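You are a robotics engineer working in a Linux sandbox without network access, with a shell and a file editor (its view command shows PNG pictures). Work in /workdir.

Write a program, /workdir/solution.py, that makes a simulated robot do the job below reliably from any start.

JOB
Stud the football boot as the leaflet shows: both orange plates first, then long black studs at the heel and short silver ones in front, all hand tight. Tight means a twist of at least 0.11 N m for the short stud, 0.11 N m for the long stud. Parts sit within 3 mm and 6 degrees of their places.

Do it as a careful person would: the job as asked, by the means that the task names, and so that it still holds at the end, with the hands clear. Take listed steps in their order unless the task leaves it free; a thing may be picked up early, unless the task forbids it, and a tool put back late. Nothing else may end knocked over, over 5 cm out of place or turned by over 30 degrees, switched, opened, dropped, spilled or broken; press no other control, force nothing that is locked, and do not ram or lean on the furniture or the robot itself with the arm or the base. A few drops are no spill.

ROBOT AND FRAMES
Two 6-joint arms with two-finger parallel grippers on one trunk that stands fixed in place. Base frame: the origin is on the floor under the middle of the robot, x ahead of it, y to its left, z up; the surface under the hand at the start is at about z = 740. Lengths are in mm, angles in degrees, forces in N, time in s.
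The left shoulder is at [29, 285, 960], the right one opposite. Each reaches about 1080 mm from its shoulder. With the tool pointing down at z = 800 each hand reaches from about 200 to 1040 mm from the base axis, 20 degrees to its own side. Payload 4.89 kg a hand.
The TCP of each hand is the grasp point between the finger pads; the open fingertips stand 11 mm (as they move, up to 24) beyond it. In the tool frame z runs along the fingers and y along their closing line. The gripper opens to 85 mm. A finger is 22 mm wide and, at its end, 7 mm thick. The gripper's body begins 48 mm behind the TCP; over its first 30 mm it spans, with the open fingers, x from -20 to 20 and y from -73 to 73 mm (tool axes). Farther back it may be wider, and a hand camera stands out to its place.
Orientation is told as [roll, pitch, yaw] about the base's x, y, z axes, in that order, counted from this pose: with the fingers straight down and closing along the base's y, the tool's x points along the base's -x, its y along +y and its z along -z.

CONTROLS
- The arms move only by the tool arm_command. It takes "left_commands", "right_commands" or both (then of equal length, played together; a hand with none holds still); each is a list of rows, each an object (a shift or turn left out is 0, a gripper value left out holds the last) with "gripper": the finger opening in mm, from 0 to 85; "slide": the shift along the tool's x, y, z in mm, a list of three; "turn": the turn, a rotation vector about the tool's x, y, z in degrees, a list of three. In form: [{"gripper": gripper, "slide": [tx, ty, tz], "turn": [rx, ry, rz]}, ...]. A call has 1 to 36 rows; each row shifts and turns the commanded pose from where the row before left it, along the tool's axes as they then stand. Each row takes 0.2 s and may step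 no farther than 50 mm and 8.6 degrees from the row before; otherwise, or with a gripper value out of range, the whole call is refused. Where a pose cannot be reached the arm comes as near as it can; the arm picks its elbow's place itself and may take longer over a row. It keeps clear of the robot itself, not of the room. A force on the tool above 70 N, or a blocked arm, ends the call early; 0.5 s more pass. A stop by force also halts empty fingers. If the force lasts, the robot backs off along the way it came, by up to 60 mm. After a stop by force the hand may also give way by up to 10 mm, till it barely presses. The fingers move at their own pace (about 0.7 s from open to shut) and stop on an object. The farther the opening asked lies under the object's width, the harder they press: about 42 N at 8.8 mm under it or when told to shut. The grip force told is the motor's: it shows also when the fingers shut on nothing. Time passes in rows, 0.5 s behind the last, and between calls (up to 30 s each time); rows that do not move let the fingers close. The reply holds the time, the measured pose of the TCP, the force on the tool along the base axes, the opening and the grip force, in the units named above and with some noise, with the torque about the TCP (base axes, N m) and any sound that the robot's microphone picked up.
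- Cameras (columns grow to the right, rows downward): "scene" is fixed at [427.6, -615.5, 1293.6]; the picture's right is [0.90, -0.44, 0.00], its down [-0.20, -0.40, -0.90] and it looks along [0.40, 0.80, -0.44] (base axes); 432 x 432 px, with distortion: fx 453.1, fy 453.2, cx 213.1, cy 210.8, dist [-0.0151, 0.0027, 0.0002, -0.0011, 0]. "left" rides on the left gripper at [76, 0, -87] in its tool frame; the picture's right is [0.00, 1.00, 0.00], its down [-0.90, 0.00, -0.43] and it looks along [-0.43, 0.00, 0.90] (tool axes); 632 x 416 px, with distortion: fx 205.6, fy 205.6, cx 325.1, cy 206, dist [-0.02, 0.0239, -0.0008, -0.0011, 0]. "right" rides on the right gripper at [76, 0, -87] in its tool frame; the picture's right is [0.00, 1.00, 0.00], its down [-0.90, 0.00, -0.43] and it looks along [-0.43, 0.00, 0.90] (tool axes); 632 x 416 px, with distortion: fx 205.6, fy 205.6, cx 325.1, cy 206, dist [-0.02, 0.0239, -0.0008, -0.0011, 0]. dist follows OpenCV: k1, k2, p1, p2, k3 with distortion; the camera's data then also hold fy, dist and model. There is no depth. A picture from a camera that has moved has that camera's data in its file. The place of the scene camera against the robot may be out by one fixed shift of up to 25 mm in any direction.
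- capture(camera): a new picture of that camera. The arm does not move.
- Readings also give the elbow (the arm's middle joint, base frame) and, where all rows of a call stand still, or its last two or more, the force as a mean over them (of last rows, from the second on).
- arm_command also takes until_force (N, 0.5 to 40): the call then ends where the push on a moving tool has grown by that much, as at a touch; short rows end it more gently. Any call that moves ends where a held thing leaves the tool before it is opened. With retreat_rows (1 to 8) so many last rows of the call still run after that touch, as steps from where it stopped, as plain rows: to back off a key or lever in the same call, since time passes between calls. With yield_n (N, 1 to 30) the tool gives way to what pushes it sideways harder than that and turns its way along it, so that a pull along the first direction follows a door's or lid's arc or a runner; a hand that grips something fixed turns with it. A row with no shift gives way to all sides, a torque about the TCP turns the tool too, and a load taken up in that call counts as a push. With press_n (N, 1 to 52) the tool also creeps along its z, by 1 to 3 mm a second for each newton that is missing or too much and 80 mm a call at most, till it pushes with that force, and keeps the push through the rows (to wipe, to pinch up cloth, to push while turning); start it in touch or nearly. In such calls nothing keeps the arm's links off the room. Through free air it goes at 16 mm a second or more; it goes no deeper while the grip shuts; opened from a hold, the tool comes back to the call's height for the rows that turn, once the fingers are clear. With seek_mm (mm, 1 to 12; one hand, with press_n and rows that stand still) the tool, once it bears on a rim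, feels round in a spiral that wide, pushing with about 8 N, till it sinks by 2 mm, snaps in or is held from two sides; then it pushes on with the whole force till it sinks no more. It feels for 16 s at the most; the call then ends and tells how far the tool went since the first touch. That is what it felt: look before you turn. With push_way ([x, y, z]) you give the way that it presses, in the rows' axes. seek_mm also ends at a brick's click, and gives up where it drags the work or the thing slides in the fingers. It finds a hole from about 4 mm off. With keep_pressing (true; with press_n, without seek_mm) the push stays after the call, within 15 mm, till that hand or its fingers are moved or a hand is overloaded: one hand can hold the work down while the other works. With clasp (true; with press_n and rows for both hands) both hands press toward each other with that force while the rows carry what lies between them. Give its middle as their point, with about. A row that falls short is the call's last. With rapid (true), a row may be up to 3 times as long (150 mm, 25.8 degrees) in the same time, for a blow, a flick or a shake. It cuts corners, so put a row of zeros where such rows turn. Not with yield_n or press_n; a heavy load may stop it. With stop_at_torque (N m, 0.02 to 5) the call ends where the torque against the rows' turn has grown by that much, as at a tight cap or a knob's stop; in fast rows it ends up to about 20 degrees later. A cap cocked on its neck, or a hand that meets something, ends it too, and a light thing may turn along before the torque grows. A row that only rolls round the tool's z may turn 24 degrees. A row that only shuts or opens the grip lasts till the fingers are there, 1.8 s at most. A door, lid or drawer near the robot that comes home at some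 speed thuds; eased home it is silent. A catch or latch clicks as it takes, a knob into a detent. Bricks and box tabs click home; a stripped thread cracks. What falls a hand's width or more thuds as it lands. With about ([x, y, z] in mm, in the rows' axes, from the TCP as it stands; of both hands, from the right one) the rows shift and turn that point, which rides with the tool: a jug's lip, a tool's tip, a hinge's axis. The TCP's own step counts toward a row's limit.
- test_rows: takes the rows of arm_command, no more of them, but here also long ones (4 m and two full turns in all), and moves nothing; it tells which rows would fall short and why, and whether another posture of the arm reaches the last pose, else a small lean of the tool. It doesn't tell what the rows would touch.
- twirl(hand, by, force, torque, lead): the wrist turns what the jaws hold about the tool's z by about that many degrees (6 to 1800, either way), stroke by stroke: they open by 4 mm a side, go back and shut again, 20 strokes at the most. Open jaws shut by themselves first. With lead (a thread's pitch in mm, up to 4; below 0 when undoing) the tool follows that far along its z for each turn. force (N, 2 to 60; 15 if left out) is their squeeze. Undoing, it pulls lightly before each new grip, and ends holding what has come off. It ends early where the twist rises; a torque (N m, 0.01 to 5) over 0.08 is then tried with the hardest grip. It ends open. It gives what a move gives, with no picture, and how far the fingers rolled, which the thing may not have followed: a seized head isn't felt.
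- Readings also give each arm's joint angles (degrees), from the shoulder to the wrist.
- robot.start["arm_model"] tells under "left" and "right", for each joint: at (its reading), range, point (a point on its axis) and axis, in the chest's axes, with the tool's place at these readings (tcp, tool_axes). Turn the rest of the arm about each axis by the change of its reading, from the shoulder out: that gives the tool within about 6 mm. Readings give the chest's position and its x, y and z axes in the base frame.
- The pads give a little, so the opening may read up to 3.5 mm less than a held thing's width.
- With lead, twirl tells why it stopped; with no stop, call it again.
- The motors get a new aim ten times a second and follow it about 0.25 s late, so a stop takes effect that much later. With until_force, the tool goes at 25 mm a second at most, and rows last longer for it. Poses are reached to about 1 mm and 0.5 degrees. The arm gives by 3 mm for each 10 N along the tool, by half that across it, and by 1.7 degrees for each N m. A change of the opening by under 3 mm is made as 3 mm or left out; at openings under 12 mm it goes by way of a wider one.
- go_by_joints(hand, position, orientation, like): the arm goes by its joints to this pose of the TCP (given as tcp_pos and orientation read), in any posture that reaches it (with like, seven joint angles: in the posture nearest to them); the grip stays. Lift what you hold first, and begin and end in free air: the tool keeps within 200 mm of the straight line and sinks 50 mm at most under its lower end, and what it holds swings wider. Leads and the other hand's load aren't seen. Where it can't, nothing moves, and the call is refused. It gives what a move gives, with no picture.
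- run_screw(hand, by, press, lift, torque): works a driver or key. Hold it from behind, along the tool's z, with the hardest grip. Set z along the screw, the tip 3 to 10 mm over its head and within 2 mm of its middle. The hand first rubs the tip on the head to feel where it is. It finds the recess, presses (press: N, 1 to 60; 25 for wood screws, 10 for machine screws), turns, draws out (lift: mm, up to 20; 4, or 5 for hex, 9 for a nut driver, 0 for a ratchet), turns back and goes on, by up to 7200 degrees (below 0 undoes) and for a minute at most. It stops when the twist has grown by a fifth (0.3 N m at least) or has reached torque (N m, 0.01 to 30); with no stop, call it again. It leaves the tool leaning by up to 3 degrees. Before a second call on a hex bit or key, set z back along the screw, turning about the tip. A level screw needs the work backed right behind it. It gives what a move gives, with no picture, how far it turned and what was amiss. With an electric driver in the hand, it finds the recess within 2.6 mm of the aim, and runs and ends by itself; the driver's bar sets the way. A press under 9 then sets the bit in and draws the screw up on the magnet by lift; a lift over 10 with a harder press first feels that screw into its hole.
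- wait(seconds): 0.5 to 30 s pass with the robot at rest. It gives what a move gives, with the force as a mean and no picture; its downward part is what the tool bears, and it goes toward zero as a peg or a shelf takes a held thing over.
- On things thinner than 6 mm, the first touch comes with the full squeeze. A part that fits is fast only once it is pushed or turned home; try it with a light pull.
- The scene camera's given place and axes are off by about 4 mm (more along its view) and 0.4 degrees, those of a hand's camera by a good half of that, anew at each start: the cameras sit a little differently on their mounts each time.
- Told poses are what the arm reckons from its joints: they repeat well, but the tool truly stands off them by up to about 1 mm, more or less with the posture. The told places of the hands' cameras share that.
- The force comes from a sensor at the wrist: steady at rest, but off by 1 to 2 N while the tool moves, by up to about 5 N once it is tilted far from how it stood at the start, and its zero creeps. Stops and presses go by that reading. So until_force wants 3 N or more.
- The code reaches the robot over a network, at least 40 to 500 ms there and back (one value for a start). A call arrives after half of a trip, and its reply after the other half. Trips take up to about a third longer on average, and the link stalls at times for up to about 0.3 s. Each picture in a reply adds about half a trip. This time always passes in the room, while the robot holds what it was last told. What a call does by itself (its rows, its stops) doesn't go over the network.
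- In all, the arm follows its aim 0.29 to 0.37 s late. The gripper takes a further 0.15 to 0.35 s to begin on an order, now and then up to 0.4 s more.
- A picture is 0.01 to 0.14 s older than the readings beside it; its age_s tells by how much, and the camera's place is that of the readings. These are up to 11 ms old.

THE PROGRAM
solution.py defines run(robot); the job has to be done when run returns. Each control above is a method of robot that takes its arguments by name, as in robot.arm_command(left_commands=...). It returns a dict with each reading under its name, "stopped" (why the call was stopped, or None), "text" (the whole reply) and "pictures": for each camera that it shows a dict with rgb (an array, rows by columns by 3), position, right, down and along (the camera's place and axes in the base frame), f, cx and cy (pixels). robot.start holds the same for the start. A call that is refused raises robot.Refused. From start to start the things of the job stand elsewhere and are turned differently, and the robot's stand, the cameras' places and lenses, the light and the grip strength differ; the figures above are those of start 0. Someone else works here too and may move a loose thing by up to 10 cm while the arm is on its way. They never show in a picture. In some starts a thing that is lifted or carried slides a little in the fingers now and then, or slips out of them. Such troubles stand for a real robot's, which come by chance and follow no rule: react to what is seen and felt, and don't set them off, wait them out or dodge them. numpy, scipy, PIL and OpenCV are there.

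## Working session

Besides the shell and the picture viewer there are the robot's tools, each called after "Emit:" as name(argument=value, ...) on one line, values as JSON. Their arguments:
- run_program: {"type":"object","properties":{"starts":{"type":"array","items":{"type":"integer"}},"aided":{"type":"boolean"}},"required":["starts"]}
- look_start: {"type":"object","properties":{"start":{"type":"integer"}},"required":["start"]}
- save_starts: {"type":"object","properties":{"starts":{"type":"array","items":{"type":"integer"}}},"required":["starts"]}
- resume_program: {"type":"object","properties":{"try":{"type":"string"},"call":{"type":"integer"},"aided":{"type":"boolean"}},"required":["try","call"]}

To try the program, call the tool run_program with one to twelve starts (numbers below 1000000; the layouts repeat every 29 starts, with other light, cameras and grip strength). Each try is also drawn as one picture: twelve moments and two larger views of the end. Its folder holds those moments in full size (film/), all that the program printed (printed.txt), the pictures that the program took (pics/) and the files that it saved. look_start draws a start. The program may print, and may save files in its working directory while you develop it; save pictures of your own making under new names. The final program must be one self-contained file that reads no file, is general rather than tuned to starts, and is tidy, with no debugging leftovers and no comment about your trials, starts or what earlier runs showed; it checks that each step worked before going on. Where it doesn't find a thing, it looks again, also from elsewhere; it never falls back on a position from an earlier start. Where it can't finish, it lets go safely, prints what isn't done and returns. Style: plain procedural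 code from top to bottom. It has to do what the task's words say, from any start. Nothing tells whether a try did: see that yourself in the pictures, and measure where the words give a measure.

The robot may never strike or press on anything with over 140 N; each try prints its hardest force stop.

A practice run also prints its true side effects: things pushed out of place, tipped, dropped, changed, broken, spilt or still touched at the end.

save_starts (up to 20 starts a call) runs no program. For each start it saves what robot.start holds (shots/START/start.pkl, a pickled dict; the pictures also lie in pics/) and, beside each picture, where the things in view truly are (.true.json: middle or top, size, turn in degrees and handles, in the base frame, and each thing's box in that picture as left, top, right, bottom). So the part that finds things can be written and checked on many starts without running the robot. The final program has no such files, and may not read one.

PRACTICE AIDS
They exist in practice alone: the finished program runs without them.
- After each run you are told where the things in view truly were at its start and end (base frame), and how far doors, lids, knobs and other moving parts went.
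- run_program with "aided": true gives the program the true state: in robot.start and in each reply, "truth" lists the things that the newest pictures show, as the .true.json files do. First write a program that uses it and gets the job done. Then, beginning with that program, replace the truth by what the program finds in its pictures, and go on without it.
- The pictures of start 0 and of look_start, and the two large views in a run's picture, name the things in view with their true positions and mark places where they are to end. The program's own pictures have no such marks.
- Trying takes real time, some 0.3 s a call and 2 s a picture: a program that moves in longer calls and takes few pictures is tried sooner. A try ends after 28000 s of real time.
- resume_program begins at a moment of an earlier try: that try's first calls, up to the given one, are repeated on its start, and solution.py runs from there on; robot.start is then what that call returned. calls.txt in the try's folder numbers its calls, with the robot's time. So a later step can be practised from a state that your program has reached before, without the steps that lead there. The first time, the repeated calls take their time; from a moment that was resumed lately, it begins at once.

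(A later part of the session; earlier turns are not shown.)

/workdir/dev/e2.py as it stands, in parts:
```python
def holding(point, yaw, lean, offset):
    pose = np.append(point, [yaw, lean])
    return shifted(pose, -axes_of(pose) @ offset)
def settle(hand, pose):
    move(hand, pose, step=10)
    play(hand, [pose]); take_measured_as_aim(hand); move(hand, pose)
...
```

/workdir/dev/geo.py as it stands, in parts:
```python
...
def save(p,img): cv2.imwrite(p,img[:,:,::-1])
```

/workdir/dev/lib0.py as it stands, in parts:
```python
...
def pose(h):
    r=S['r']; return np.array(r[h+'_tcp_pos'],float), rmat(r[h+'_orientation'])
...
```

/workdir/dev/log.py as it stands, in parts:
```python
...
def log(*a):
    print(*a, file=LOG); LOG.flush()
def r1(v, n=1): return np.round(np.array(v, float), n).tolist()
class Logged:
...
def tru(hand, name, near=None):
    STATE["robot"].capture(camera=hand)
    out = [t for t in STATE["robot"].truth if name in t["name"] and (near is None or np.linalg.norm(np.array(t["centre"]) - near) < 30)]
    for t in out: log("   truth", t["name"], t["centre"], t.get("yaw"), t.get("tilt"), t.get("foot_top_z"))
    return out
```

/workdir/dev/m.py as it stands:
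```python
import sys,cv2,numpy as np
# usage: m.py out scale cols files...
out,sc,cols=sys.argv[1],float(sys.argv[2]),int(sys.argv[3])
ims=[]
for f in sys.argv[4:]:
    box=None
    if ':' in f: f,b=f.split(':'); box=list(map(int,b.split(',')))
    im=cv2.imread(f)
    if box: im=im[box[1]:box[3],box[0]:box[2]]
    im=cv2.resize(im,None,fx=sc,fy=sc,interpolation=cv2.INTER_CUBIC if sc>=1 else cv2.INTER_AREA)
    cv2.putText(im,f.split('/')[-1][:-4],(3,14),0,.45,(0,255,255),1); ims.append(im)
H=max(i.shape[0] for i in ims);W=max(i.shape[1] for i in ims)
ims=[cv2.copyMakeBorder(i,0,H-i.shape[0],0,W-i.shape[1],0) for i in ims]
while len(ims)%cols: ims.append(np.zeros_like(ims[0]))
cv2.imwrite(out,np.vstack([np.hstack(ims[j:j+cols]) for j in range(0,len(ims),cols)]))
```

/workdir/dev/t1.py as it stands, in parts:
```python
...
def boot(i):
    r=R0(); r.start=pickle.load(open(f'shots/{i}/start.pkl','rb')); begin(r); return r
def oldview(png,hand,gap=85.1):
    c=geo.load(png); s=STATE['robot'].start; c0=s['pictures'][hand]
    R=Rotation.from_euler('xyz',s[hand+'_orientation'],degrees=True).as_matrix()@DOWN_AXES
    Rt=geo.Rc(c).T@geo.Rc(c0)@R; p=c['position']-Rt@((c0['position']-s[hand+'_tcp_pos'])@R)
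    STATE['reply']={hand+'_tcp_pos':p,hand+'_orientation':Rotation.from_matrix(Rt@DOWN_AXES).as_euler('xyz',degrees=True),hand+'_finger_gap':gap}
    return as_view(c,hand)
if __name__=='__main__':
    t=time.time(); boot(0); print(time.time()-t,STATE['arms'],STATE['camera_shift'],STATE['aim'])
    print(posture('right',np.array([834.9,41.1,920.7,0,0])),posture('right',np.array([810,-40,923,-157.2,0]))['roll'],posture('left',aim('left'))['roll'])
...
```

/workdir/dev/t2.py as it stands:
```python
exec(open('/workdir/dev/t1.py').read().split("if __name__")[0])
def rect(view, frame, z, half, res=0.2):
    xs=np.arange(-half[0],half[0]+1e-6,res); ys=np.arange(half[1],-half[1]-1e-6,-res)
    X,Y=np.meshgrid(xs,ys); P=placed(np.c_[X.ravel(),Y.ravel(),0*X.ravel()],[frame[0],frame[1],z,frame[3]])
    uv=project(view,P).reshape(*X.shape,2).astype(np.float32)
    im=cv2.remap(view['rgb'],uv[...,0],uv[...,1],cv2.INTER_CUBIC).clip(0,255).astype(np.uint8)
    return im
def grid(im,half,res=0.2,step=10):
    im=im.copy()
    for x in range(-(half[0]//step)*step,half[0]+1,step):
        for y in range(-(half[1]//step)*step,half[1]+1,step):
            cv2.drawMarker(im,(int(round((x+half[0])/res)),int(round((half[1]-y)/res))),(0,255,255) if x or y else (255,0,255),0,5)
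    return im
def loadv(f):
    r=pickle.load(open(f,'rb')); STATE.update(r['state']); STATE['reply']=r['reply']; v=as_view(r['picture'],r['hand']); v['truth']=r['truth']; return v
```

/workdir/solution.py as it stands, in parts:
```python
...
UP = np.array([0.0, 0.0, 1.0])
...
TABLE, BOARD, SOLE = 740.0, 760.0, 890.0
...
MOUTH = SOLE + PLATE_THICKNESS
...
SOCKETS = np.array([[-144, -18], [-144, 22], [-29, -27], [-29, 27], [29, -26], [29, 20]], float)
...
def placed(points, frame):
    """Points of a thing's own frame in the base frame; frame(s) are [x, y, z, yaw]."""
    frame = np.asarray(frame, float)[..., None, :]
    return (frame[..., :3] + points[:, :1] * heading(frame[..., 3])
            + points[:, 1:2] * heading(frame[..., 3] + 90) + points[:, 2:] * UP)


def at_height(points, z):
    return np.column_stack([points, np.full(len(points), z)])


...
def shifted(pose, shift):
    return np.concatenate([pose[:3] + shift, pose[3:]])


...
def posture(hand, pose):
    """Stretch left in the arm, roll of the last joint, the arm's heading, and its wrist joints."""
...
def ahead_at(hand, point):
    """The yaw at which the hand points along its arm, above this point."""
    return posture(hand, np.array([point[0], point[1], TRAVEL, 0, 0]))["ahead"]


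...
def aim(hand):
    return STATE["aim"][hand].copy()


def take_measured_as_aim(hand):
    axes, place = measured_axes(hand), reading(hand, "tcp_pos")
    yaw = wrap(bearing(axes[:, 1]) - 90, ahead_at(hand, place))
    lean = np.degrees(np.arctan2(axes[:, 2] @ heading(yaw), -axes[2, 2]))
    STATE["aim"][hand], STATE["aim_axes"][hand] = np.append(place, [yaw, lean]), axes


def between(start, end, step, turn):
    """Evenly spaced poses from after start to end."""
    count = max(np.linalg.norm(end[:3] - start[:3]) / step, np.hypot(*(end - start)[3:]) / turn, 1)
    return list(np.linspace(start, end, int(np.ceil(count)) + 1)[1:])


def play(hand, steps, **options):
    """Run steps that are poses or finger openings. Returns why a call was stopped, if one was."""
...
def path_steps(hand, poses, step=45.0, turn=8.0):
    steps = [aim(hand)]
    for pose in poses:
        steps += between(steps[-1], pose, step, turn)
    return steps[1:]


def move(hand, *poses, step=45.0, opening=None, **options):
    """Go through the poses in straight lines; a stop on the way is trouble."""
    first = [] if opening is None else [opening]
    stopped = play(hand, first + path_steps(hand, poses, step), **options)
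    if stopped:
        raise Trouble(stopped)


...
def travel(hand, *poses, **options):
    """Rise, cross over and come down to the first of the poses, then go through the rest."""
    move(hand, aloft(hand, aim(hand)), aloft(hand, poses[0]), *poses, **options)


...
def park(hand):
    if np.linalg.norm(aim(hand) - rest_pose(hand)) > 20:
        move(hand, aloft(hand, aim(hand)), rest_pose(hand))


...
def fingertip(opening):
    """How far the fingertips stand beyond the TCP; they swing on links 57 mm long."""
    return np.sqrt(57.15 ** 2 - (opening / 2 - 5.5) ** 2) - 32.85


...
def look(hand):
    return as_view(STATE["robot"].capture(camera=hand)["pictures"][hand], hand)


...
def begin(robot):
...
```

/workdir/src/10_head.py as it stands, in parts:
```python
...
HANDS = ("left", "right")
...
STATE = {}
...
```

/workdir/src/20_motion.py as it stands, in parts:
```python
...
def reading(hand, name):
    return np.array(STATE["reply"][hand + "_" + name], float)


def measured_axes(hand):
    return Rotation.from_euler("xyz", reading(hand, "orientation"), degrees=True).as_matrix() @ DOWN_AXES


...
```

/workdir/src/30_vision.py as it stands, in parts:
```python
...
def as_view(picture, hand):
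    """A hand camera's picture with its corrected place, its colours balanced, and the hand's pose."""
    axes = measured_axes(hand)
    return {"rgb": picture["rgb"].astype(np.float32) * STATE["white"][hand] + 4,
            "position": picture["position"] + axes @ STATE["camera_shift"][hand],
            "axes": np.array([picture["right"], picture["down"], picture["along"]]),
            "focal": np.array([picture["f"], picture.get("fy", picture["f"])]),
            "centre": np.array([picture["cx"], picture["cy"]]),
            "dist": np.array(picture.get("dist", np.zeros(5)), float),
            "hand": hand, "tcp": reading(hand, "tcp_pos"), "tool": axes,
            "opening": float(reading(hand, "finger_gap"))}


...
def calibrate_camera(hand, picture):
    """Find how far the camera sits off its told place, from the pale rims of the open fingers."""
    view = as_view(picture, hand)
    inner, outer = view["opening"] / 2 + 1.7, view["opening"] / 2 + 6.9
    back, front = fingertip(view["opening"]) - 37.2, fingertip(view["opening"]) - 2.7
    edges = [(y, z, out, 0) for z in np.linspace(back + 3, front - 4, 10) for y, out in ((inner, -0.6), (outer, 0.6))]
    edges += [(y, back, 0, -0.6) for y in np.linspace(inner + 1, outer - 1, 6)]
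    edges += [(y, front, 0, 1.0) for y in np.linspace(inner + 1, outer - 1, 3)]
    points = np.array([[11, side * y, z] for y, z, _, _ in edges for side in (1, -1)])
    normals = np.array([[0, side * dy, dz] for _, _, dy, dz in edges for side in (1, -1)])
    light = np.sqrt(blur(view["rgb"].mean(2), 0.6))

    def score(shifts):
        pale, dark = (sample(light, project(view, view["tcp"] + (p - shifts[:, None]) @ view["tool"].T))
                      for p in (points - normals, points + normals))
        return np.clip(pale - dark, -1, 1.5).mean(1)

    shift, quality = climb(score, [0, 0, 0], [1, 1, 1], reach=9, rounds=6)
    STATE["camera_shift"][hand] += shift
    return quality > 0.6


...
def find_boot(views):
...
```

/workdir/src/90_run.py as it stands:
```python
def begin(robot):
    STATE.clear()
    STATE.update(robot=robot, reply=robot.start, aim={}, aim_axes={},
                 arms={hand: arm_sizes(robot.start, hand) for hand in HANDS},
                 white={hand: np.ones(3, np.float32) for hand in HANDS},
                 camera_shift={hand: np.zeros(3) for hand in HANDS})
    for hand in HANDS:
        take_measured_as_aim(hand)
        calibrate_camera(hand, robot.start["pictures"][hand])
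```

```bash
cd /workdir; python3 - <<'EOF'
s=open('src/30_vision.py').read()
s=s.replace('''"position": picture["position"] + axes @ STATE["camera_shift"][hand],''','''"position": reading(hand, "tcp_pos") + axes @ STATE["mount"][hand],''')
s=s.replace('''    """Find how far the camera sits off its told place, from the pale rims of the open fingers."""
    view''','''    """Find where the camera sits on the hand, from the pale rims of the open fingers."""
    STATE["mount"][hand] = (picture["position"] - reading(hand, "tcp_pos")) @ measured_axes(hand)
    view''')
s=s.replace('STATE["camera_shift"][hand] += shift','STATE["mount"][hand] += shift')
open('src/30_vision.py','w').write(s)
s=open('src/90_run.py').read()
s=s.replace('camera_shift={hand: np.zeros(3) for hand in HANDS})','mount={})')
open('src/90_run.py','w').write(s)
s=open('dev/t1.py').read()
s=s.replace("p=c['position']-Rt@((c0['position']-s[hand+'_tcp_pos'])@R)","N=np.array([76,0,-87.]); p=c['position']-(c0['position']-s[hand+'_tcp_pos']-R@N)-Rt@N").replace("STATE['camera_shift']","STATE['mount']")
open('dev/t1.py','w').write(s)
EOF
python3 dev/t1.py | tail -8
python3 - <<'EOF'
exec(open('/workdir/dev/t2.py').read())
boot(0); p='runs/010_start0/pics/%03d_left.png'
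print(find_boot([oldview(p%3,'left',85)]))
H=(55,55)
ims=[grid(rect(oldview(p%7,'left',29.5),[739,244,0,-87],765,H),H),grid(rect(oldview(p%16,'left',10),[738.5,244,0,-87],765,H),H),
 grid(rect(oldview(p%62,'left',60),[834,-11,0,-90],900,H),H),grid(rect(oldview(p%33,'left',30),[834,-11,0,-90],900,H),H)]
geo.save('v/a.png',np.vstack([np.hstack(ims[:2]),np.hstack(ims[2:])]))
EOF
```

```text
[ 806.13   -6.09 1061.59] [835.6  -11.73   0.   -89.91] (np.float32(0.48595226), array([809.64, -40.77, 895.  ])) 0.11240601539611816
[885.7   19.44 971.71] [836.31 -11.59   0.   -89.81] (np.float32(0.66831774), array([810.41, -40.68, 895.  ])) 0.09888815879821777
[868.12 -20.99 920.71] [836.52 -11.56   0.   -89.8 ] (np.float32(0.68475735), array([810.62, -40.65, 895.  ])) 0.10715866088867188
[836.49 -19.26 920.52] [836.3  -11.41   0.   -89.92] (np.float32(0.6904978), array([810.35, -40.45, 895.  ])) 0.0980367660522461
[834.9   41.35 920.6 ] [836.63 -11.56   0.   -89.92] (np.float32(0.72356796), array([810.67, -40.59, 895.  ])) 0.09528112411499023
[834.64  43.45 920.22] [836.42 -11.54   0.   -89.92] (np.float32(0.7189392), array([810.46, -40.58, 895.  ])) 0.10080933570861816
[832.97  32.13 949.35] [836.   -12.23   0.   -89.82] (np.float32(0.6288623), array([810.09, -41.31, 895.  ])) 0.10804152488708496
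[832.17  29.52 956.54] [836.85 -11.55   0.   -89.91] (np.float32(0.64233124), array([810.9 , -40.58, 895.  ])) 0.09372591972351074
[836.76 -11.79   0.   -89.93]
```

View /workdir/v/a.png

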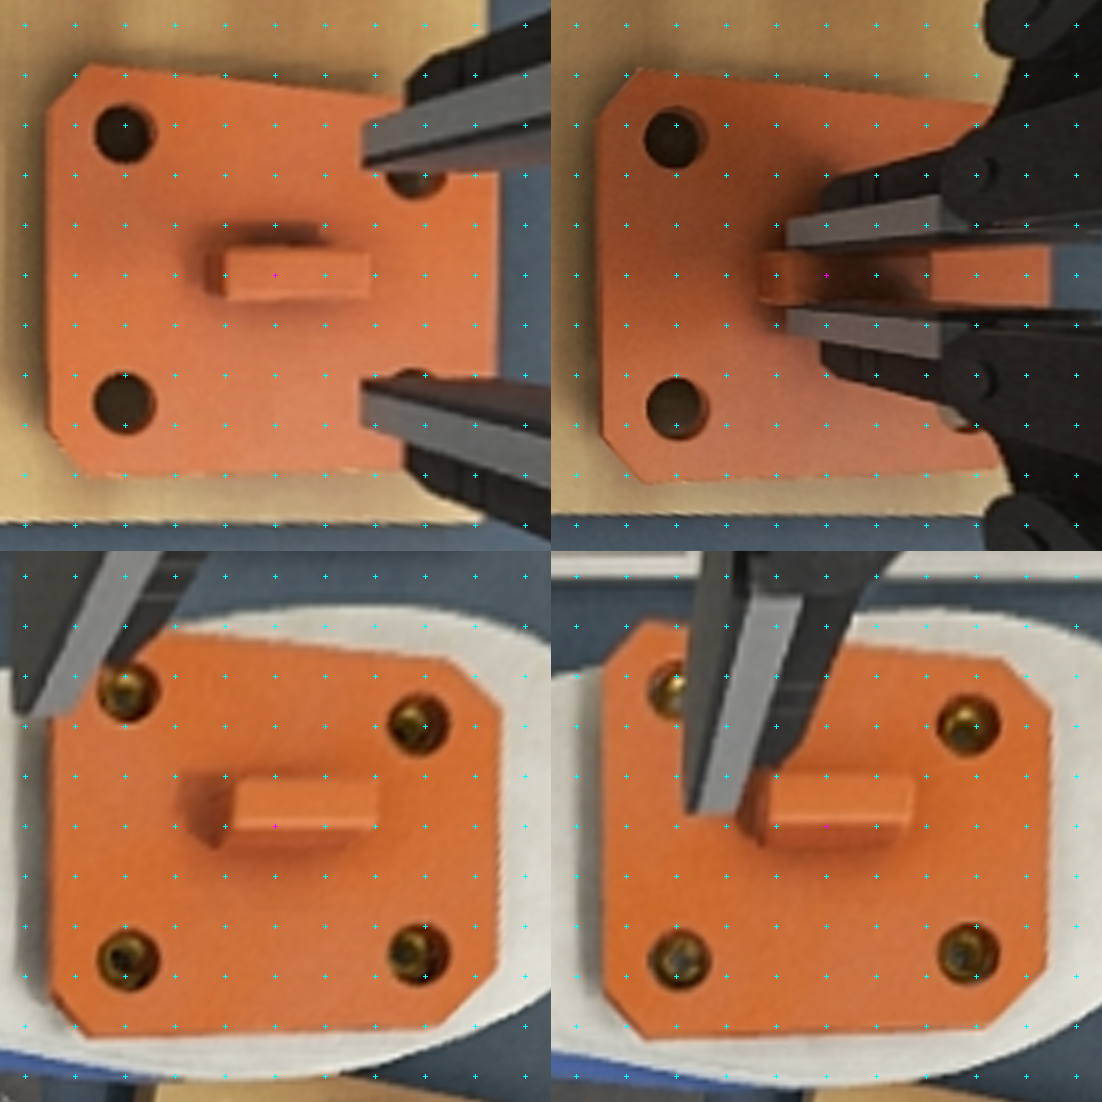

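```bash
cd /workdir; python3 - <<'EOF'
s=open('dev/e2.py').read()
s=s.split("def settle")[0]+'''def settle(hand, pose):
    play(hand, path_steps(hand, [pose], step=10) + [pose])
    for _ in range(3):
        miss = pose[:3] - reading(hand, "tcp_pos")
        if np.hypot(*miss[:2]) < 0.35: break
        play(hand, [shifted(aim(hand), 0.8 * miss)] * 2)
def touch_down(hand, depth, force=4):
    return play(hand, path_steps(hand, [shifted(aim(hand), -depth * UP)], step=1.5), until_force=force)
def spin(h, by, **o):
    a = aim(h); return play(h, between(a, a + [0, 0, 0, by, 0], 1, 23.5), **o)
def run(robot):
    begin(Logged(robot)); h = "left"
    park("right")
    move(h, np.array([825, 90, 985, 0, 0.])); play(h, [aim(h)])
    v = look(h); boot = find_boot([v]); log("boot left", r1(boot, 2))
    yaw = -87.0; off = np.array([0, 0, fingertip(10) + 6.5])
    pick = holding(np.array([739, 244, 760.]), yaw, 0, off)
    travel(h, shifted(pick, 25 * UP), opening=30)
    settle(h, shifted(pick, 12 * UP))
    touch_down(h, 12); play(h, [0])
    c = placed(np.array([[1.0, -1.5, 0.]]), boot)[0]; c[2] = SOLE
    put = holding(c, boot[3], 0, off)
    travel(h, shifted(put, 25 * UP)); settle(h, shifted(put, 8 * UP))
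    touch_down(h, 11)
    play(h, [aim(h)] * 2, press_n=10, seek_mm=4); log(STATE["reply"]["text"][-700:]); tru(h, "forefoot")
    take_measured_as_aim(h); play(h, [30]); park(h)
    h = "right"
    move(h, np.array([820, 20, 975, 0, 0.])); play(h, [aim(h)]); tru(h, "forefoot")
    off = np.array([0, 0, fingertip(18) + 2.5])
    pick = holding(np.array([727, -159, 760.]), 20, 0, off)
    travel(h, shifted(pick, 35 * UP), opening=34); play(h, [aim(h)]); look(h)
    settle(h, shifted(pick, 18 * UP)); look(h); touch_down(h, 18); look(h); play(h, [0]); look(h)
    s = placed(at_height(SOCKETS, MOUTH), boot * [1, 1, 0, 1])[5]; ah = ahead_at(h, s)
    put = holding(s, ah + 160, 0, off); log("put", put, posture(h, put)["slack"])
    travel(h, shifted(put, 25 * UP)); look(h); settle(h, shifted(put, 9 * UP)); look(h)
    touch_down(h, 9); tru(h, "stud", s)
    play(h, [shifted(aim(h), -1.5 * UP)])
    for k in range(4): spin(h, -80)
    tru(h, "stud", s)
    a = aim(h); play(h, [shifted(a, 1.5 * UP), shifted(a, 3 * UP), shifted(a, 3 * UP)]); tru(h, "stud", s); play(h, [a])
    for k in range(5):
        play(h, [25]); move(h, holding(s, aim(h)[3], 0, off), step=5)
        spin(h, ah + 160 - aim(h)[3], until_force=6) if k == 0 else spin(h, ah + 160 - aim(h)[3])
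        play(h, [0]); spin(h, -320, stop_at_torque=0.12); play(h, [aim(h)] * 3)
    tru(h, "stud", s); play(h, [28]); park(h)
'''
open('dev/e2.py','w').write(s)
EOF
cat src/*.py dev/log.py dev/e2.py > solution.py
```

```text
(no output)
```

Emit:
run_program(starts=[0], aided=true)

```text
start 0: the program crashed; ended at 55 s after 19 calls; force stops 0; side effects: none; picture: runs/011_start0/film.png
truly, at the start (base frame, mm): forefoot plate middle [739.0, 244.0, 768.0], turned -87.0 degrees; heel plate middle [842.0, 251.0, 762.0], turned -87.0 degrees; short stud middle [746.0, -61.0, 765.0], turned -101.0 degrees; short stud middle [727.0, -159.0, 765.0], turned -101.0 degrees; short stud middle [897.0, -141.0, 750.0], turned 120.0 degrees; short stud middle [789.0, -120.0, 765.0], turned -101.0 degrees; long stud middle [736.0, -110.0, 768.0], turned -101.0 degrees; long stud middle [779.0, -169.0, 768.0], turned -101.0 degrees; stud holder middle [763.0, -115.0, 750.0], turned -101.0 degrees
truly, at the end (base frame, mm): forefoot plate middle [836.0, -13.0, 898.0], turned -89.0 degrees; heel plate middle [842.0, 251.0, 762.0], turned -87.0 degrees; short stud middle [746.0, -61.0, 765.0], turned -101.0 degrees; short stud middle [727.0, -159.0, 765.0], turned -101.0 degrees; short stud middle [897.0, -141.0, 750.0], turned 120.0 degrees; short stud middle [789.0, -120.0, 765.0], turned -101.0 degrees; long stud middle [736.0, -110.0, 768.0], turned -101.0 degrees; long stud middle [779.0, -169.0, 768.0], turned -101.0 degrees
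Traceback (most recent call last):
  File "solution.py", line 517, in run
    take_measured_as_aim(h); play(h, [30]); park(h)
                                            ~~~~^^^
  File "solution.py", line 225, in park
    move(hand, aloft(hand, aim(hand)), rest_pose(hand))
    ~~~~^^^^^^^^^^^^^^^^^^^^^^^^^^^^^^^^^^^^^^^^^^^^^^^
  File "solution.py", line 206, in move
    raise Trouble(stopped)
<run_path>.Trouble: the arm fell short
```

```bash
cd /workdir; d=$(ls -d runs/* | tail -1); echo $d; cut -c1-330 $d/log.txt | grep -v capture
```

```text
runs/011_start0
#1 t2.1 r n6  [499.9, -398.7, 1081.0] [0.2, -0.1, 0.0] F [0.2, 0.8, 0.3] T [-0.12, 0.04, 0.01] g 85.1 0.0 
#2 t4.7 l n8  [824.8, 89.9, 985.5] [0.0, 0.0, -0.1] F [0.0, -0.1, 0.4] T [0.01, 0.0, 0.0] g 85.1 0.1 
#3 t5.8 l n1  [825.6, 89.7, 984.5] [-0.1, -0.1, -0.1] F [-0.3, -0.3, 0.4] T [0.04, -0.04, 0.0] g 85.1 0.0 
boot left [836.91, -12.15, 0.0, -89.92]
#5 t11.6 l n17  [739.6, 244.1, 816.1] [0.0, -0.1, -86.8] F [0.1, -0.8, 0.6] T [0.11, 0.01, 0.01] g 29.5 0.1 
#6 t13.1 l n3  [739.6, 244.1, 803.1] [0.1, -0.1, -86.8] F [-0.1, -1.0, 0.8] T [0.15, -0.02, 0.02] g 29.5 0.1 
#7 t14.4 l n2  [739.5, 244.1, 803.0] [0.1, -0.1, -86.8] F [-0.5, -1.1, 0.9] T [0.15, -0.07, 0.01] g 29.5 0.0 
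#8 t15.8 l n2  [739.3, 243.1, 803.2] [0.1, -0.1, -86.8] F [-0.3, -1.2, 0.6] T [0.17, -0.04, -0.01] g 29.5 0.0 
#9 t17.1 l n2  [738.7, 244.6, 802.2] [0.1, -0.1, -86.8] F [0.7, -0.7, 0.5] T [0.11, 0.08, 0.0] g 29.5 0.1 
#10 t19.6 l n8 {'until_force': 4} [738.9, 244.3, 790.1] [0.0, -0.1, -86.8] F [-0.1, -0.9, 0.2] T [0.12, -0.02, 0.01] g 29.5 0.1 
#11 t21.4 l n1  [738.9, 244.3, 790.2] [0.1, -0.1, -87.3] F [-0.1, -0.5, 0.4] T [0.09, -0.04, 0.01] g 10.1 41.5 
#12 t24.7 l n12  [835.5, -14.0, 946.6] [-0.1, -0.1, -89.9] F [-0.8, -0.8, -0.3] T [0.1, -0.13, 0.01] g 10.1 41.6 
#13 t26.3 l n3  [835.2, -13.8, 928.9] [-0.1, 0.0, -89.8] F [-0.7, -0.4, -0.6] T [0.07, -0.11, -0.01] g 10.1 42.0 
#14 t27.6 l n2  [835.6, -12.9, 928.5] [-0.1, 0.0, -89.8] F [-0.5, -0.9, -0.8] T [0.12, -0.09, 0.0] g 10.1 41.9 
#15 t30.3 l n8 {'until_force': 4} [836.4, -13.2, 920.5] [-0.1, 0.0, -89.9] F [-0.6, 0.4, 1.4] T [0.0, -0.06, 0.0] g 10.1 41.6 STOP stopped in row 8 (left hand): the force on the tool changed by as much as was asked; the commanded pose now lies on the row's line, as far along as th
#16 t47.9 l n2 {'press_n': 10, 'seek_mm': 4} [836.2, -12.9, 919.7] [0.2, 0.1, -88.2] F [2.3, 1.2, 8.6] T [0.08, 0.01, -0.77] g 10.4 41.9 
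r_gap: 10.4
left_grasp_force: 41.9
left_joint angles: [20.5, 65.6, 0.0, 20.7, 86.4, 90.1, -67.7]
left_elbow: [420.0, 278.0, 1136.0]
right_tcp_pos: [499.8, -398.9, 1080.6]
right_orientation: [0.0, 0.0, 0.0]
right_ft_force: [0.0, -0.7, 0.1]
right_mean force: [0.07, -0.39, 0.24]
right_ft_torque: [0.1, 0.0, 0.0]
right_finger_gap: 85.1
right_grasp_force: 0.1
right_joint angles: [-15.0, -9.3, 0.0, 107.6, 98.4, 90.0, -15.0]
right_elbow: [-4.0, -395.9, 1379.1]
left joints allow a turn about the tool's z of: [110.0, -240.0]
the left tool went since the first touch: [-0.2, 0.4, -0.5]
chest position: [-0.0, 0.0, 960.3]
chest axes: [[1.0, 0.0001, 0.0001], [-0.0001, 1.0, -0.0001], [-0.0001, 0.0001, 1.0]]
   truth forefoot plate [836.0, -13.0, 898.0] -89.0 0 [890.0, 906.0]
#18 t50.3 l n1  [836.1, -12.8, 919.4] [0.2, 0.1, -88.2] F [0.7, -1.3, -0.2] T [0.19, 0.1, 0.0] g 30.1 0.0 
#19 t54.9 l n14  [489.1, 388.1, 1077.4] [0.1, 0.1, 1.6] F [0.2, -1.3, 0.4] T [0.17, 0.0, 0.01] g 30.1 0.1 
```

```bash
cd /workdir; python3 - <<'EOF'
s=open('dev/e2.py').read()
s=s.replace('''    play(h, [aim(h)] * 2, press_n=10, seek_mm=4); log(STATE["reply"]["text"][-700:]); tru(h, "forefoot")
    take_measured_as_aim(h); play(h, [30]); park(h)''','''    play(h, [30]); take_measured_as_aim(h); park(h)''')
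s=s.replace("range(3):\n        miss","range(1):\n        miss").replace("< 0.35","< 0.8")
s=s.replace("[[1.0, -1.5, 0.]]","[[-1.5, 2.0, 0.]]")
open('dev/e2.py','w').write(s)
EOF
cat src/*.py dev/log.py dev/e2.py > solution.py
```

```text
(no output)
```

Emit:
run_program(starts=[0], aided=true)

```text
start 0: the program ran to its end; ended at 150 s after 76 calls; force stops 0; side effects: none; picture: runs/012_start0/film.png
truly, at the start (base frame, mm): forefoot plate middle [739.0, 244.0, 768.0], turned -87.0 degrees; heel plate middle [842.0, 251.0, 762.0], turned -87.0 degrees; short stud middle [746.0, -61.0, 765.0], turned -101.0 degrees; short stud middle [727.0, -159.0, 765.0], turned -101.0 degrees; short stud middle [897.0, -141.0, 750.0], turned 120.0 degrees; short stud middle [789.0, -120.0, 765.0], turned -101.0 degrees; long stud middle [736.0, -110.0, 768.0], turned -101.0 degrees; long stud middle [779.0, -169.0, 768.0], turned -101.0 degrees; stud holder middle [763.0, -115.0, 750.0], turned -101.0 degrees
truly, at the end (base frame, mm): forefoot plate middle [892.0, -46.0, 897.0], turned 134.0 degrees; heel plate middle [842.0, 251.0, 762.0], turned -87.0 degrees; short stud middle [746.0, -61.0, 765.0], turned -101.0 degrees; short stud middle [857.0, -41.0, 901.0], turned -127.0 degrees; short stud middle [897.0, -141.0, 750.0], turned 120.0 degrees; short stud middle [789.0, -120.0, 765.0], turned -101.0 degrees; long stud middle [736.0, -110.0, 768.0], turned -101.0 degrees; long stud middle [779.0, -169.0, 768.0], turned -101.0 degrees
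```

```bash
cd /workdir; d=$(ls -d runs/* | tail -1); echo $d; cut -c1-200 $d/log.txt | grep -v capture | tail -n +8
```

```text
runs/012_start0
#8 t16.8 l n8 {'until_force': 4} [738.4, 243.5, 790.8] [0.1, -0.2, -87.0] F [0.9, -0.7, 0.7] T [0.11, 0.12, 0.02] g 29.5 0.1 
#9 t18.5 l n1  [738.4, 243.6, 790.9] [0.1, -0.2, -87.0] F [1.0, -0.7, 0.5] T [0.11, 0.11, 0.01] g 10.1 41.8 
#10 t21.8 l n11  [839.4, -11.4, 945.5] [-0.1, 0.1, -90.0] F [0.3, -0.9, -0.2] T [0.12, 0.04, 0.01] g 10.1 41.7 
#11 t23.4 l n3  [838.9, -11.5, 929.3] [-0.1, 0.1, -90.0] F [-0.5, -1.1, -0.1] T [0.15, -0.08, 0.01] g 10.1 42.0 
#12 t24.7 l n2  [839.4, -10.4, 928.1] [-0.1, 0.1, -90.0] F [-0.2, -0.7, -0.4] T [0.09, -0.05, 0.0] g 10.1 42.3 
#13 t26.7 l n8 {'until_force': 4} [839.8, -10.6, 925.6] [0.1, -0.2, -90.0] F [0.2, -0.9, 0.3] T [0.12, 0.0, 0.02] g 10.1 41.6 STOP stopped in row 6 (left hand): the force on the tool changed by as muc
#14 t28.4 l n1  [839.8, -10.6, 925.6] [0.1, -0.2, -90.0] F [-0.1, -1.0, -0.3] T [0.14, -0.01, 0.01] g 29.5 0.1 
#15 t32.1 l n13  [499.6, 398.5, 1082.1] [0.0, -0.2, -0.1] F [-0.4, -0.6, -0.7] T [0.08, -0.06, 0.01] g 29.5 0.1 
#16 t35.6 r n12  [819.7, 19.9, 974.7] [-0.1, 0.0, 0.0] F [-0.5, 0.1, 0.0] T [-0.01, -0.09, 0.0] g 85.1 0.1 
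#17 t36.7 r n1  [819.9, 19.5, 975.1] [0.0, 0.0, 0.0] F [-0.4, -0.5, 0.6] T [0.08, -0.06, 0.0] g 85.1 0.0 
   truth forefoot plate [840.0, -10.0, 903.0] -90.0 0 [895.0, 911.0]
#19 t41.2 r n11  [728.1, -159.3, 821.9] [0.0, 0.2, 20.0] F [0.5, 0.3, 1.3] T [-0.04, 0.07, -0.01] g 34.4 0.0 
#20 t42.3 r n1  [728.0, -159.3, 822.0] [0.0, 0.2, 20.0] F [0.6, -0.1, 1.1] T [0.01, 0.07, 0.01] g 34.4 0.1 
#22 t44.4 r n3  [727.8, -159.5, 805.3] [0.0, 0.2, 20.0] F [0.3, -0.3, 1.0] T [0.05, 0.05, 0.01] g 34.4 0.0 
#23 t45.7 r n2  [727.1, -159.1, 804.6] [0.0, 0.2, 20.0] F [0.2, -0.5, 0.5] T [0.07, 0.03, 0.01] g 34.4 0.0 
#25 t49.5 r n12 {'until_force': 4} [726.7, -159.0, 786.3] [0.0, 0.2, 20.0] F [-0.4, 0.1, 0.8] T [-0.02, -0.05, -0.01] g 34.4 0.0 
#27 t51.6 r n1  [726.7, -159.0, 786.3] [0.0, 0.2, 20.0] F [-0.5, -0.2, 0.7] T [0.01, -0.05, 0.0] g 18.0 42.0 
put [856.9 -41.  921.7 176.7   0. ] 18.47051127118891
#29 t58.2 r n25  [856.9, -41.3, 947.0] [0.0, 0.2, 176.8] F [0.4, -0.4, -0.3] T [0.06, 0.07, -0.01] g 18.0 41.8 
#31 t60.2 r n3  [857.0, -41.5, 930.8] [0.0, 0.1, 176.8] F [0.8, 0.5, 1.0] T [-0.06, 0.13, 0.0] g 18.0 41.7 
#33 t63.0 r n6 {'until_force': 4} [856.7, -41.3, 925.5] [0.0, 0.1, 176.8] F [-0.2, 0.2, 1.3] T [-0.02, 0.01, 0.01] g 18.0 41.6 STOP stopped in row 6 (right hand): the force on the tool changed by as m
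   truth short stud [857.0, -41.0, 905.0] 56.0 1 [895.0, 915.0]
#35 t64.6 r n1  [856.7, -41.3, 925.5] [0.0, 0.2, 176.8] F [0.1, -0.2, 2.7] T [0.04, -0.02, 0.01] g 18.0 41.4 
#36 t66.5 r n4  [857.0, -41.2, 925.3] [-0.1, -0.1, 96.8] F [0.7, -0.3, 2.8] T [0.01, 0.09, 0.03] g 18.0 42.3 
#37 t68.3 r n4  [856.9, -41.3, 925.4] [0.2, 0.0, 16.5] F [0.1, -0.4, 3.1] T [0.04, 0.05, 0.02] g 18.0 42.1 
#38 t70.0 r n4  [857.0, -41.3, 925.4] [0.1, 0.1, -63.4] F [-1.2, 0.5, 4.2] T [0.03, 0.01, 0.02] g 18.0 41.4 
#39 t71.8 r n4  [856.6, -40.9, 924.2] [-0.1, 0.1, -143.6] F [-3.1, 0.7, 0.8] T [0.0, -0.06, 0.02] g 18.0 41.6 
   truth short stud [857.0, -41.0, 904.0] 96.0 0 [894.0, 913.0]
#41 t73.8 r n3  [856.7, -40.9, 924.3] [-0.2, 0.0, -143.7] F [-3.3, 0.6, -4.8] T [0.04, -0.08, 0.01] g 18.0 41.5 
   truth short stud [857.0, -41.0, 904.0] 96.0 0 [894.0, 913.0]
#43 t75.5 r n1  [856.6, -40.9, 924.3] [-0.2, 0.1, -143.7] F [-3.1, 0.9, 0.8] T [-0.01, 0.02, 0.0] g 18.0 42.1 
#44 t77.0 r n1  [857.6, -41.3, 924.5] [-0.2, 0.1, -143.2] F [0.0, 0.4, 0.6] T [-0.07, 0.01, 0.01] g 25.6 0.1 
#45 t78.1 r n1  [857.2, -40.9, 923.5] [-0.1, 0.1, -143.2] F [-0.3, 1.1, 4.5] T [-0.1, -0.02, 0.0] g 25.2 0.0 
#46 t80.3 r n14 {'until_force': 6} [857.6, -41.4, 923.5] [0.1, 0.1, -45.4] F [0.2, -0.4, 0.4] T [0.07, 0.05, -0.01] g 25.6 0.1 STOP stopped in row 6 (right hand): the force on the tool changed by as m
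#47 t81.8 r n1  [857.7, -41.9, 923.2] [0.1, 0.2, -45.4] F [-0.4, -0.7, 0.6] T [0.04, 0.01, -0.01] g 18.0 42.0 
#48 t84.0 r n14 {'stop_at_torque': 0.12} [855.7, -41.5, 923.0] [-0.5, -0.1, -159.0] F [-8.8, 1.3, 3.0] T [0.09, -0.02, 0.02] g 18.0 41.8 
    >> right hand out of reach, approached as far as the arm can: row 6 (row 6: joint 6 at its end (1 is at the shoulder); short by 1.0 mm and 24.0 degrees)
#49 t85.5 r n3  [855.6, -41.4, 923.0] [-0.2, 0.0, -158.9] F [-7.2, 1.9, 1.1] T [0.1, 0.2, 0.01] g 18.0 41.8 
#50 t87.5 r n1  [855.6, -41.4, 923.0] [-0.2, 0.1, -159.0] F [0.0, 0.2, 1.0] T [-0.02, 0.01, 0.01] g 24.5 0.2 
#51 t88.6 r n1  [859.2, -43.3, 922.4] [0.2, 0.4, -159.0] F [-0.2, -0.6, 1.2] T [0.11, 0.01, 0.0] g 24.5 0.3 
#52 t92.7 r n15  [860.2, -41.9, 923.7] [-0.2, 0.4, 175.5] F [1.0, -0.5, 0.9] T [0.05, 0.16, 0.02] g 24.5 0.1 
#53 t94.2 r n1  [859.5, -41.0, 922.8] [0.1, 0.3, 176.7] F [0.6, 3.6, 0.9] T [0.06, -0.04, 0.01] g 18.4 41.8 
#54 t98.0 r n14 {'stop_at_torque': 0.12} [859.0, -39.2, 922.1] [0.0, 0.5, -143.0] F [0.9, 8.9, 1.6] T [0.15, 0.0, 0.0] g 18.0 41.6 
#55 t99.5 r n3  [859.0, -39.2, 922.1] [0.0, 0.5, -143.1] F [0.4, 8.7, 1.3] T [0.14, -0.03, -0.02] g 18.0 41.6 
#56 t101.5 r n1  [859.0, -39.2, 922.1] [0.0, 0.5, -143.2] F [-0.4, 0.3, 1.3] T [-0.03, -0.05, 0.0] g 24.8 0.0 
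#57 t102.6 r n1  [859.0, -39.2, 922.1] [0.0, 0.5, -143.2] F [-0.4, 0.1, 1.5] T [-0.02, -0.05, 0.0] g 24.8 0.1 
#58 t106.3 r n14  [859.2, -42.9, 922.2] [-0.1, 0.4, 176.8] F [-0.2, -1.3, 0.8] T [0.2, -0.02, 0.01] g 24.8 0.1 
#59 t107.9 r n1  [859.6, -41.4, 922.5] [-0.3, 0.4, 176.7] F [1.1, 3.2, -0.1] T [0.17, -0.02, 0.0] g 18.0 41.4 
#60 t112.0 r n14 {'stop_at_torque': 0.12} [858.9, -39.3, 922.1] [-0.1, 0.5, -143.1] F [-0.9, 7.5, 0.6] T [0.27, 0.04, 0.01] g 18.0 42.1 
#61 t113.6 r n3  [858.9, -39.2, 922.1] [0.0, 0.5, -143.1] F [-1.2, 7.5, 0.9] T [0.28, -0.03, 0.0] g 18.0 41.7 
#62 t115.5 r n1  [858.8, -39.2, 922.1] [0.0, 0.6, -143.2] F [-0.6, -0.7, 0.7] T [0.1, -0.07, 0.01] g 24.8 0.0 
#63 t116.7 r n1  [858.8, -39.2, 922.1] [0.0, 0.5, -143.2] F [-0.5, -0.3, 0.7] T [0.04, -0.06, 0.01] g 24.8 0.0 
#64 t120.4 r n14  [859.3, -42.3, 922.0] [0.1, 0.4, 177.0] F [0.0, -0.2, 0.4] T [0.05, 0.01, 0.01] g 24.8 0.0 
#65 t122.0 r n1  [859.4, -41.2, 922.4] [-0.2, 0.4, 176.9] F [0.7, 2.6, 1.0] T [0.16, -0.05, 0.02] g 18.0 41.6 
#66 t126.1 r n14 {'stop_at_torque': 0.12} [858.8, -39.4, 921.7] [-0.1, 0.4, -143.1] F [-1.4, 7.4, 0.5] T [0.34, -0.02, 0.01] g 18.0 42.3 
#67 t127.6 r n3  [858.8, -39.4, 921.7] [-0.1, 0.4, -143.2] F [-1.2, 7.8, 0.5] T [0.3, -0.02, -0.01] g 18.0 41.3 
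#68 t130.0 r n1  [858.8, -39.4, 921.8] [-0.1, 0.4, -143.2] F [-0.6, -0.8, 0.4] T [0.12, -0.08, 0.01] g 24.5 0.0 
#69 t131.2 r n1  [858.8, -39.4, 921.8] [-0.1, 0.4, -143.2] F [-0.4, -0.8, 0.6] T [0.11, -0.06, 0.0] g 24.5 0.1 
#70 t134.9 r n14  [859.7, -42.7, 922.1] [0.1, 0.4, 177.0] F [-0.2, 0.9, 0.6] T [-0.11, -0.03, -0.01] g 24.5 0.0 
#71 t136.6 r n1  [859.7, -41.0, 922.1] [-0.1, 0.4, 176.9] F [0.8, 4.5, 0.7] T [0.04, -0.12, 0.0] g 18.0 41.5 
#72 t141.2 r n14 {'stop_at_torque': 0.12} [859.0, -39.3, 921.6] [0.0, 0.4, -143.0] F [1.1, 7.6, 0.5] T [0.17, 0.08, 0.01] g 18.0 41.4 
#73 t142.7 r n3  [859.0, -39.3, 921.6] [0.0, 0.4, -143.0] F [1.3, 8.0, 0.7] T [0.21, 0.11, -0.01] g 18.0 41.2 
   truth short stud [857.0, -41.0, 901.0] -127.0 0 [891.0, 910.0]
#75 t145.2 r n1  [858.9, -39.1, 921.6] [0.0, 0.4, -143.1] F [0.3, 0.2, 0.7] T [-0.03, 0.05, 0.0] g 28.4 0.0 
#76 t149.9 r n19  [502.6, -400.6, 1078.7] [0.1, -0.4, 0.1] F [0.1, -0.3, 0.6] T [0.04, 0.04, -0.01] g 28.4 0.0 
```

```bash
cd /workdir; p=runs/012_start0; python3 dev/m.py v/a.png 3 3 $p/v_021.png:255,130,395,270 $p/v_024.png:255,130,395,270 $p/v_028.png:255,160,395,300 $p/v_030.png:255,160,395,300 $p/v_032.png:255,160,395,300 $p/v_074.png:255,160,395,300
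```

```text
(no output)
```

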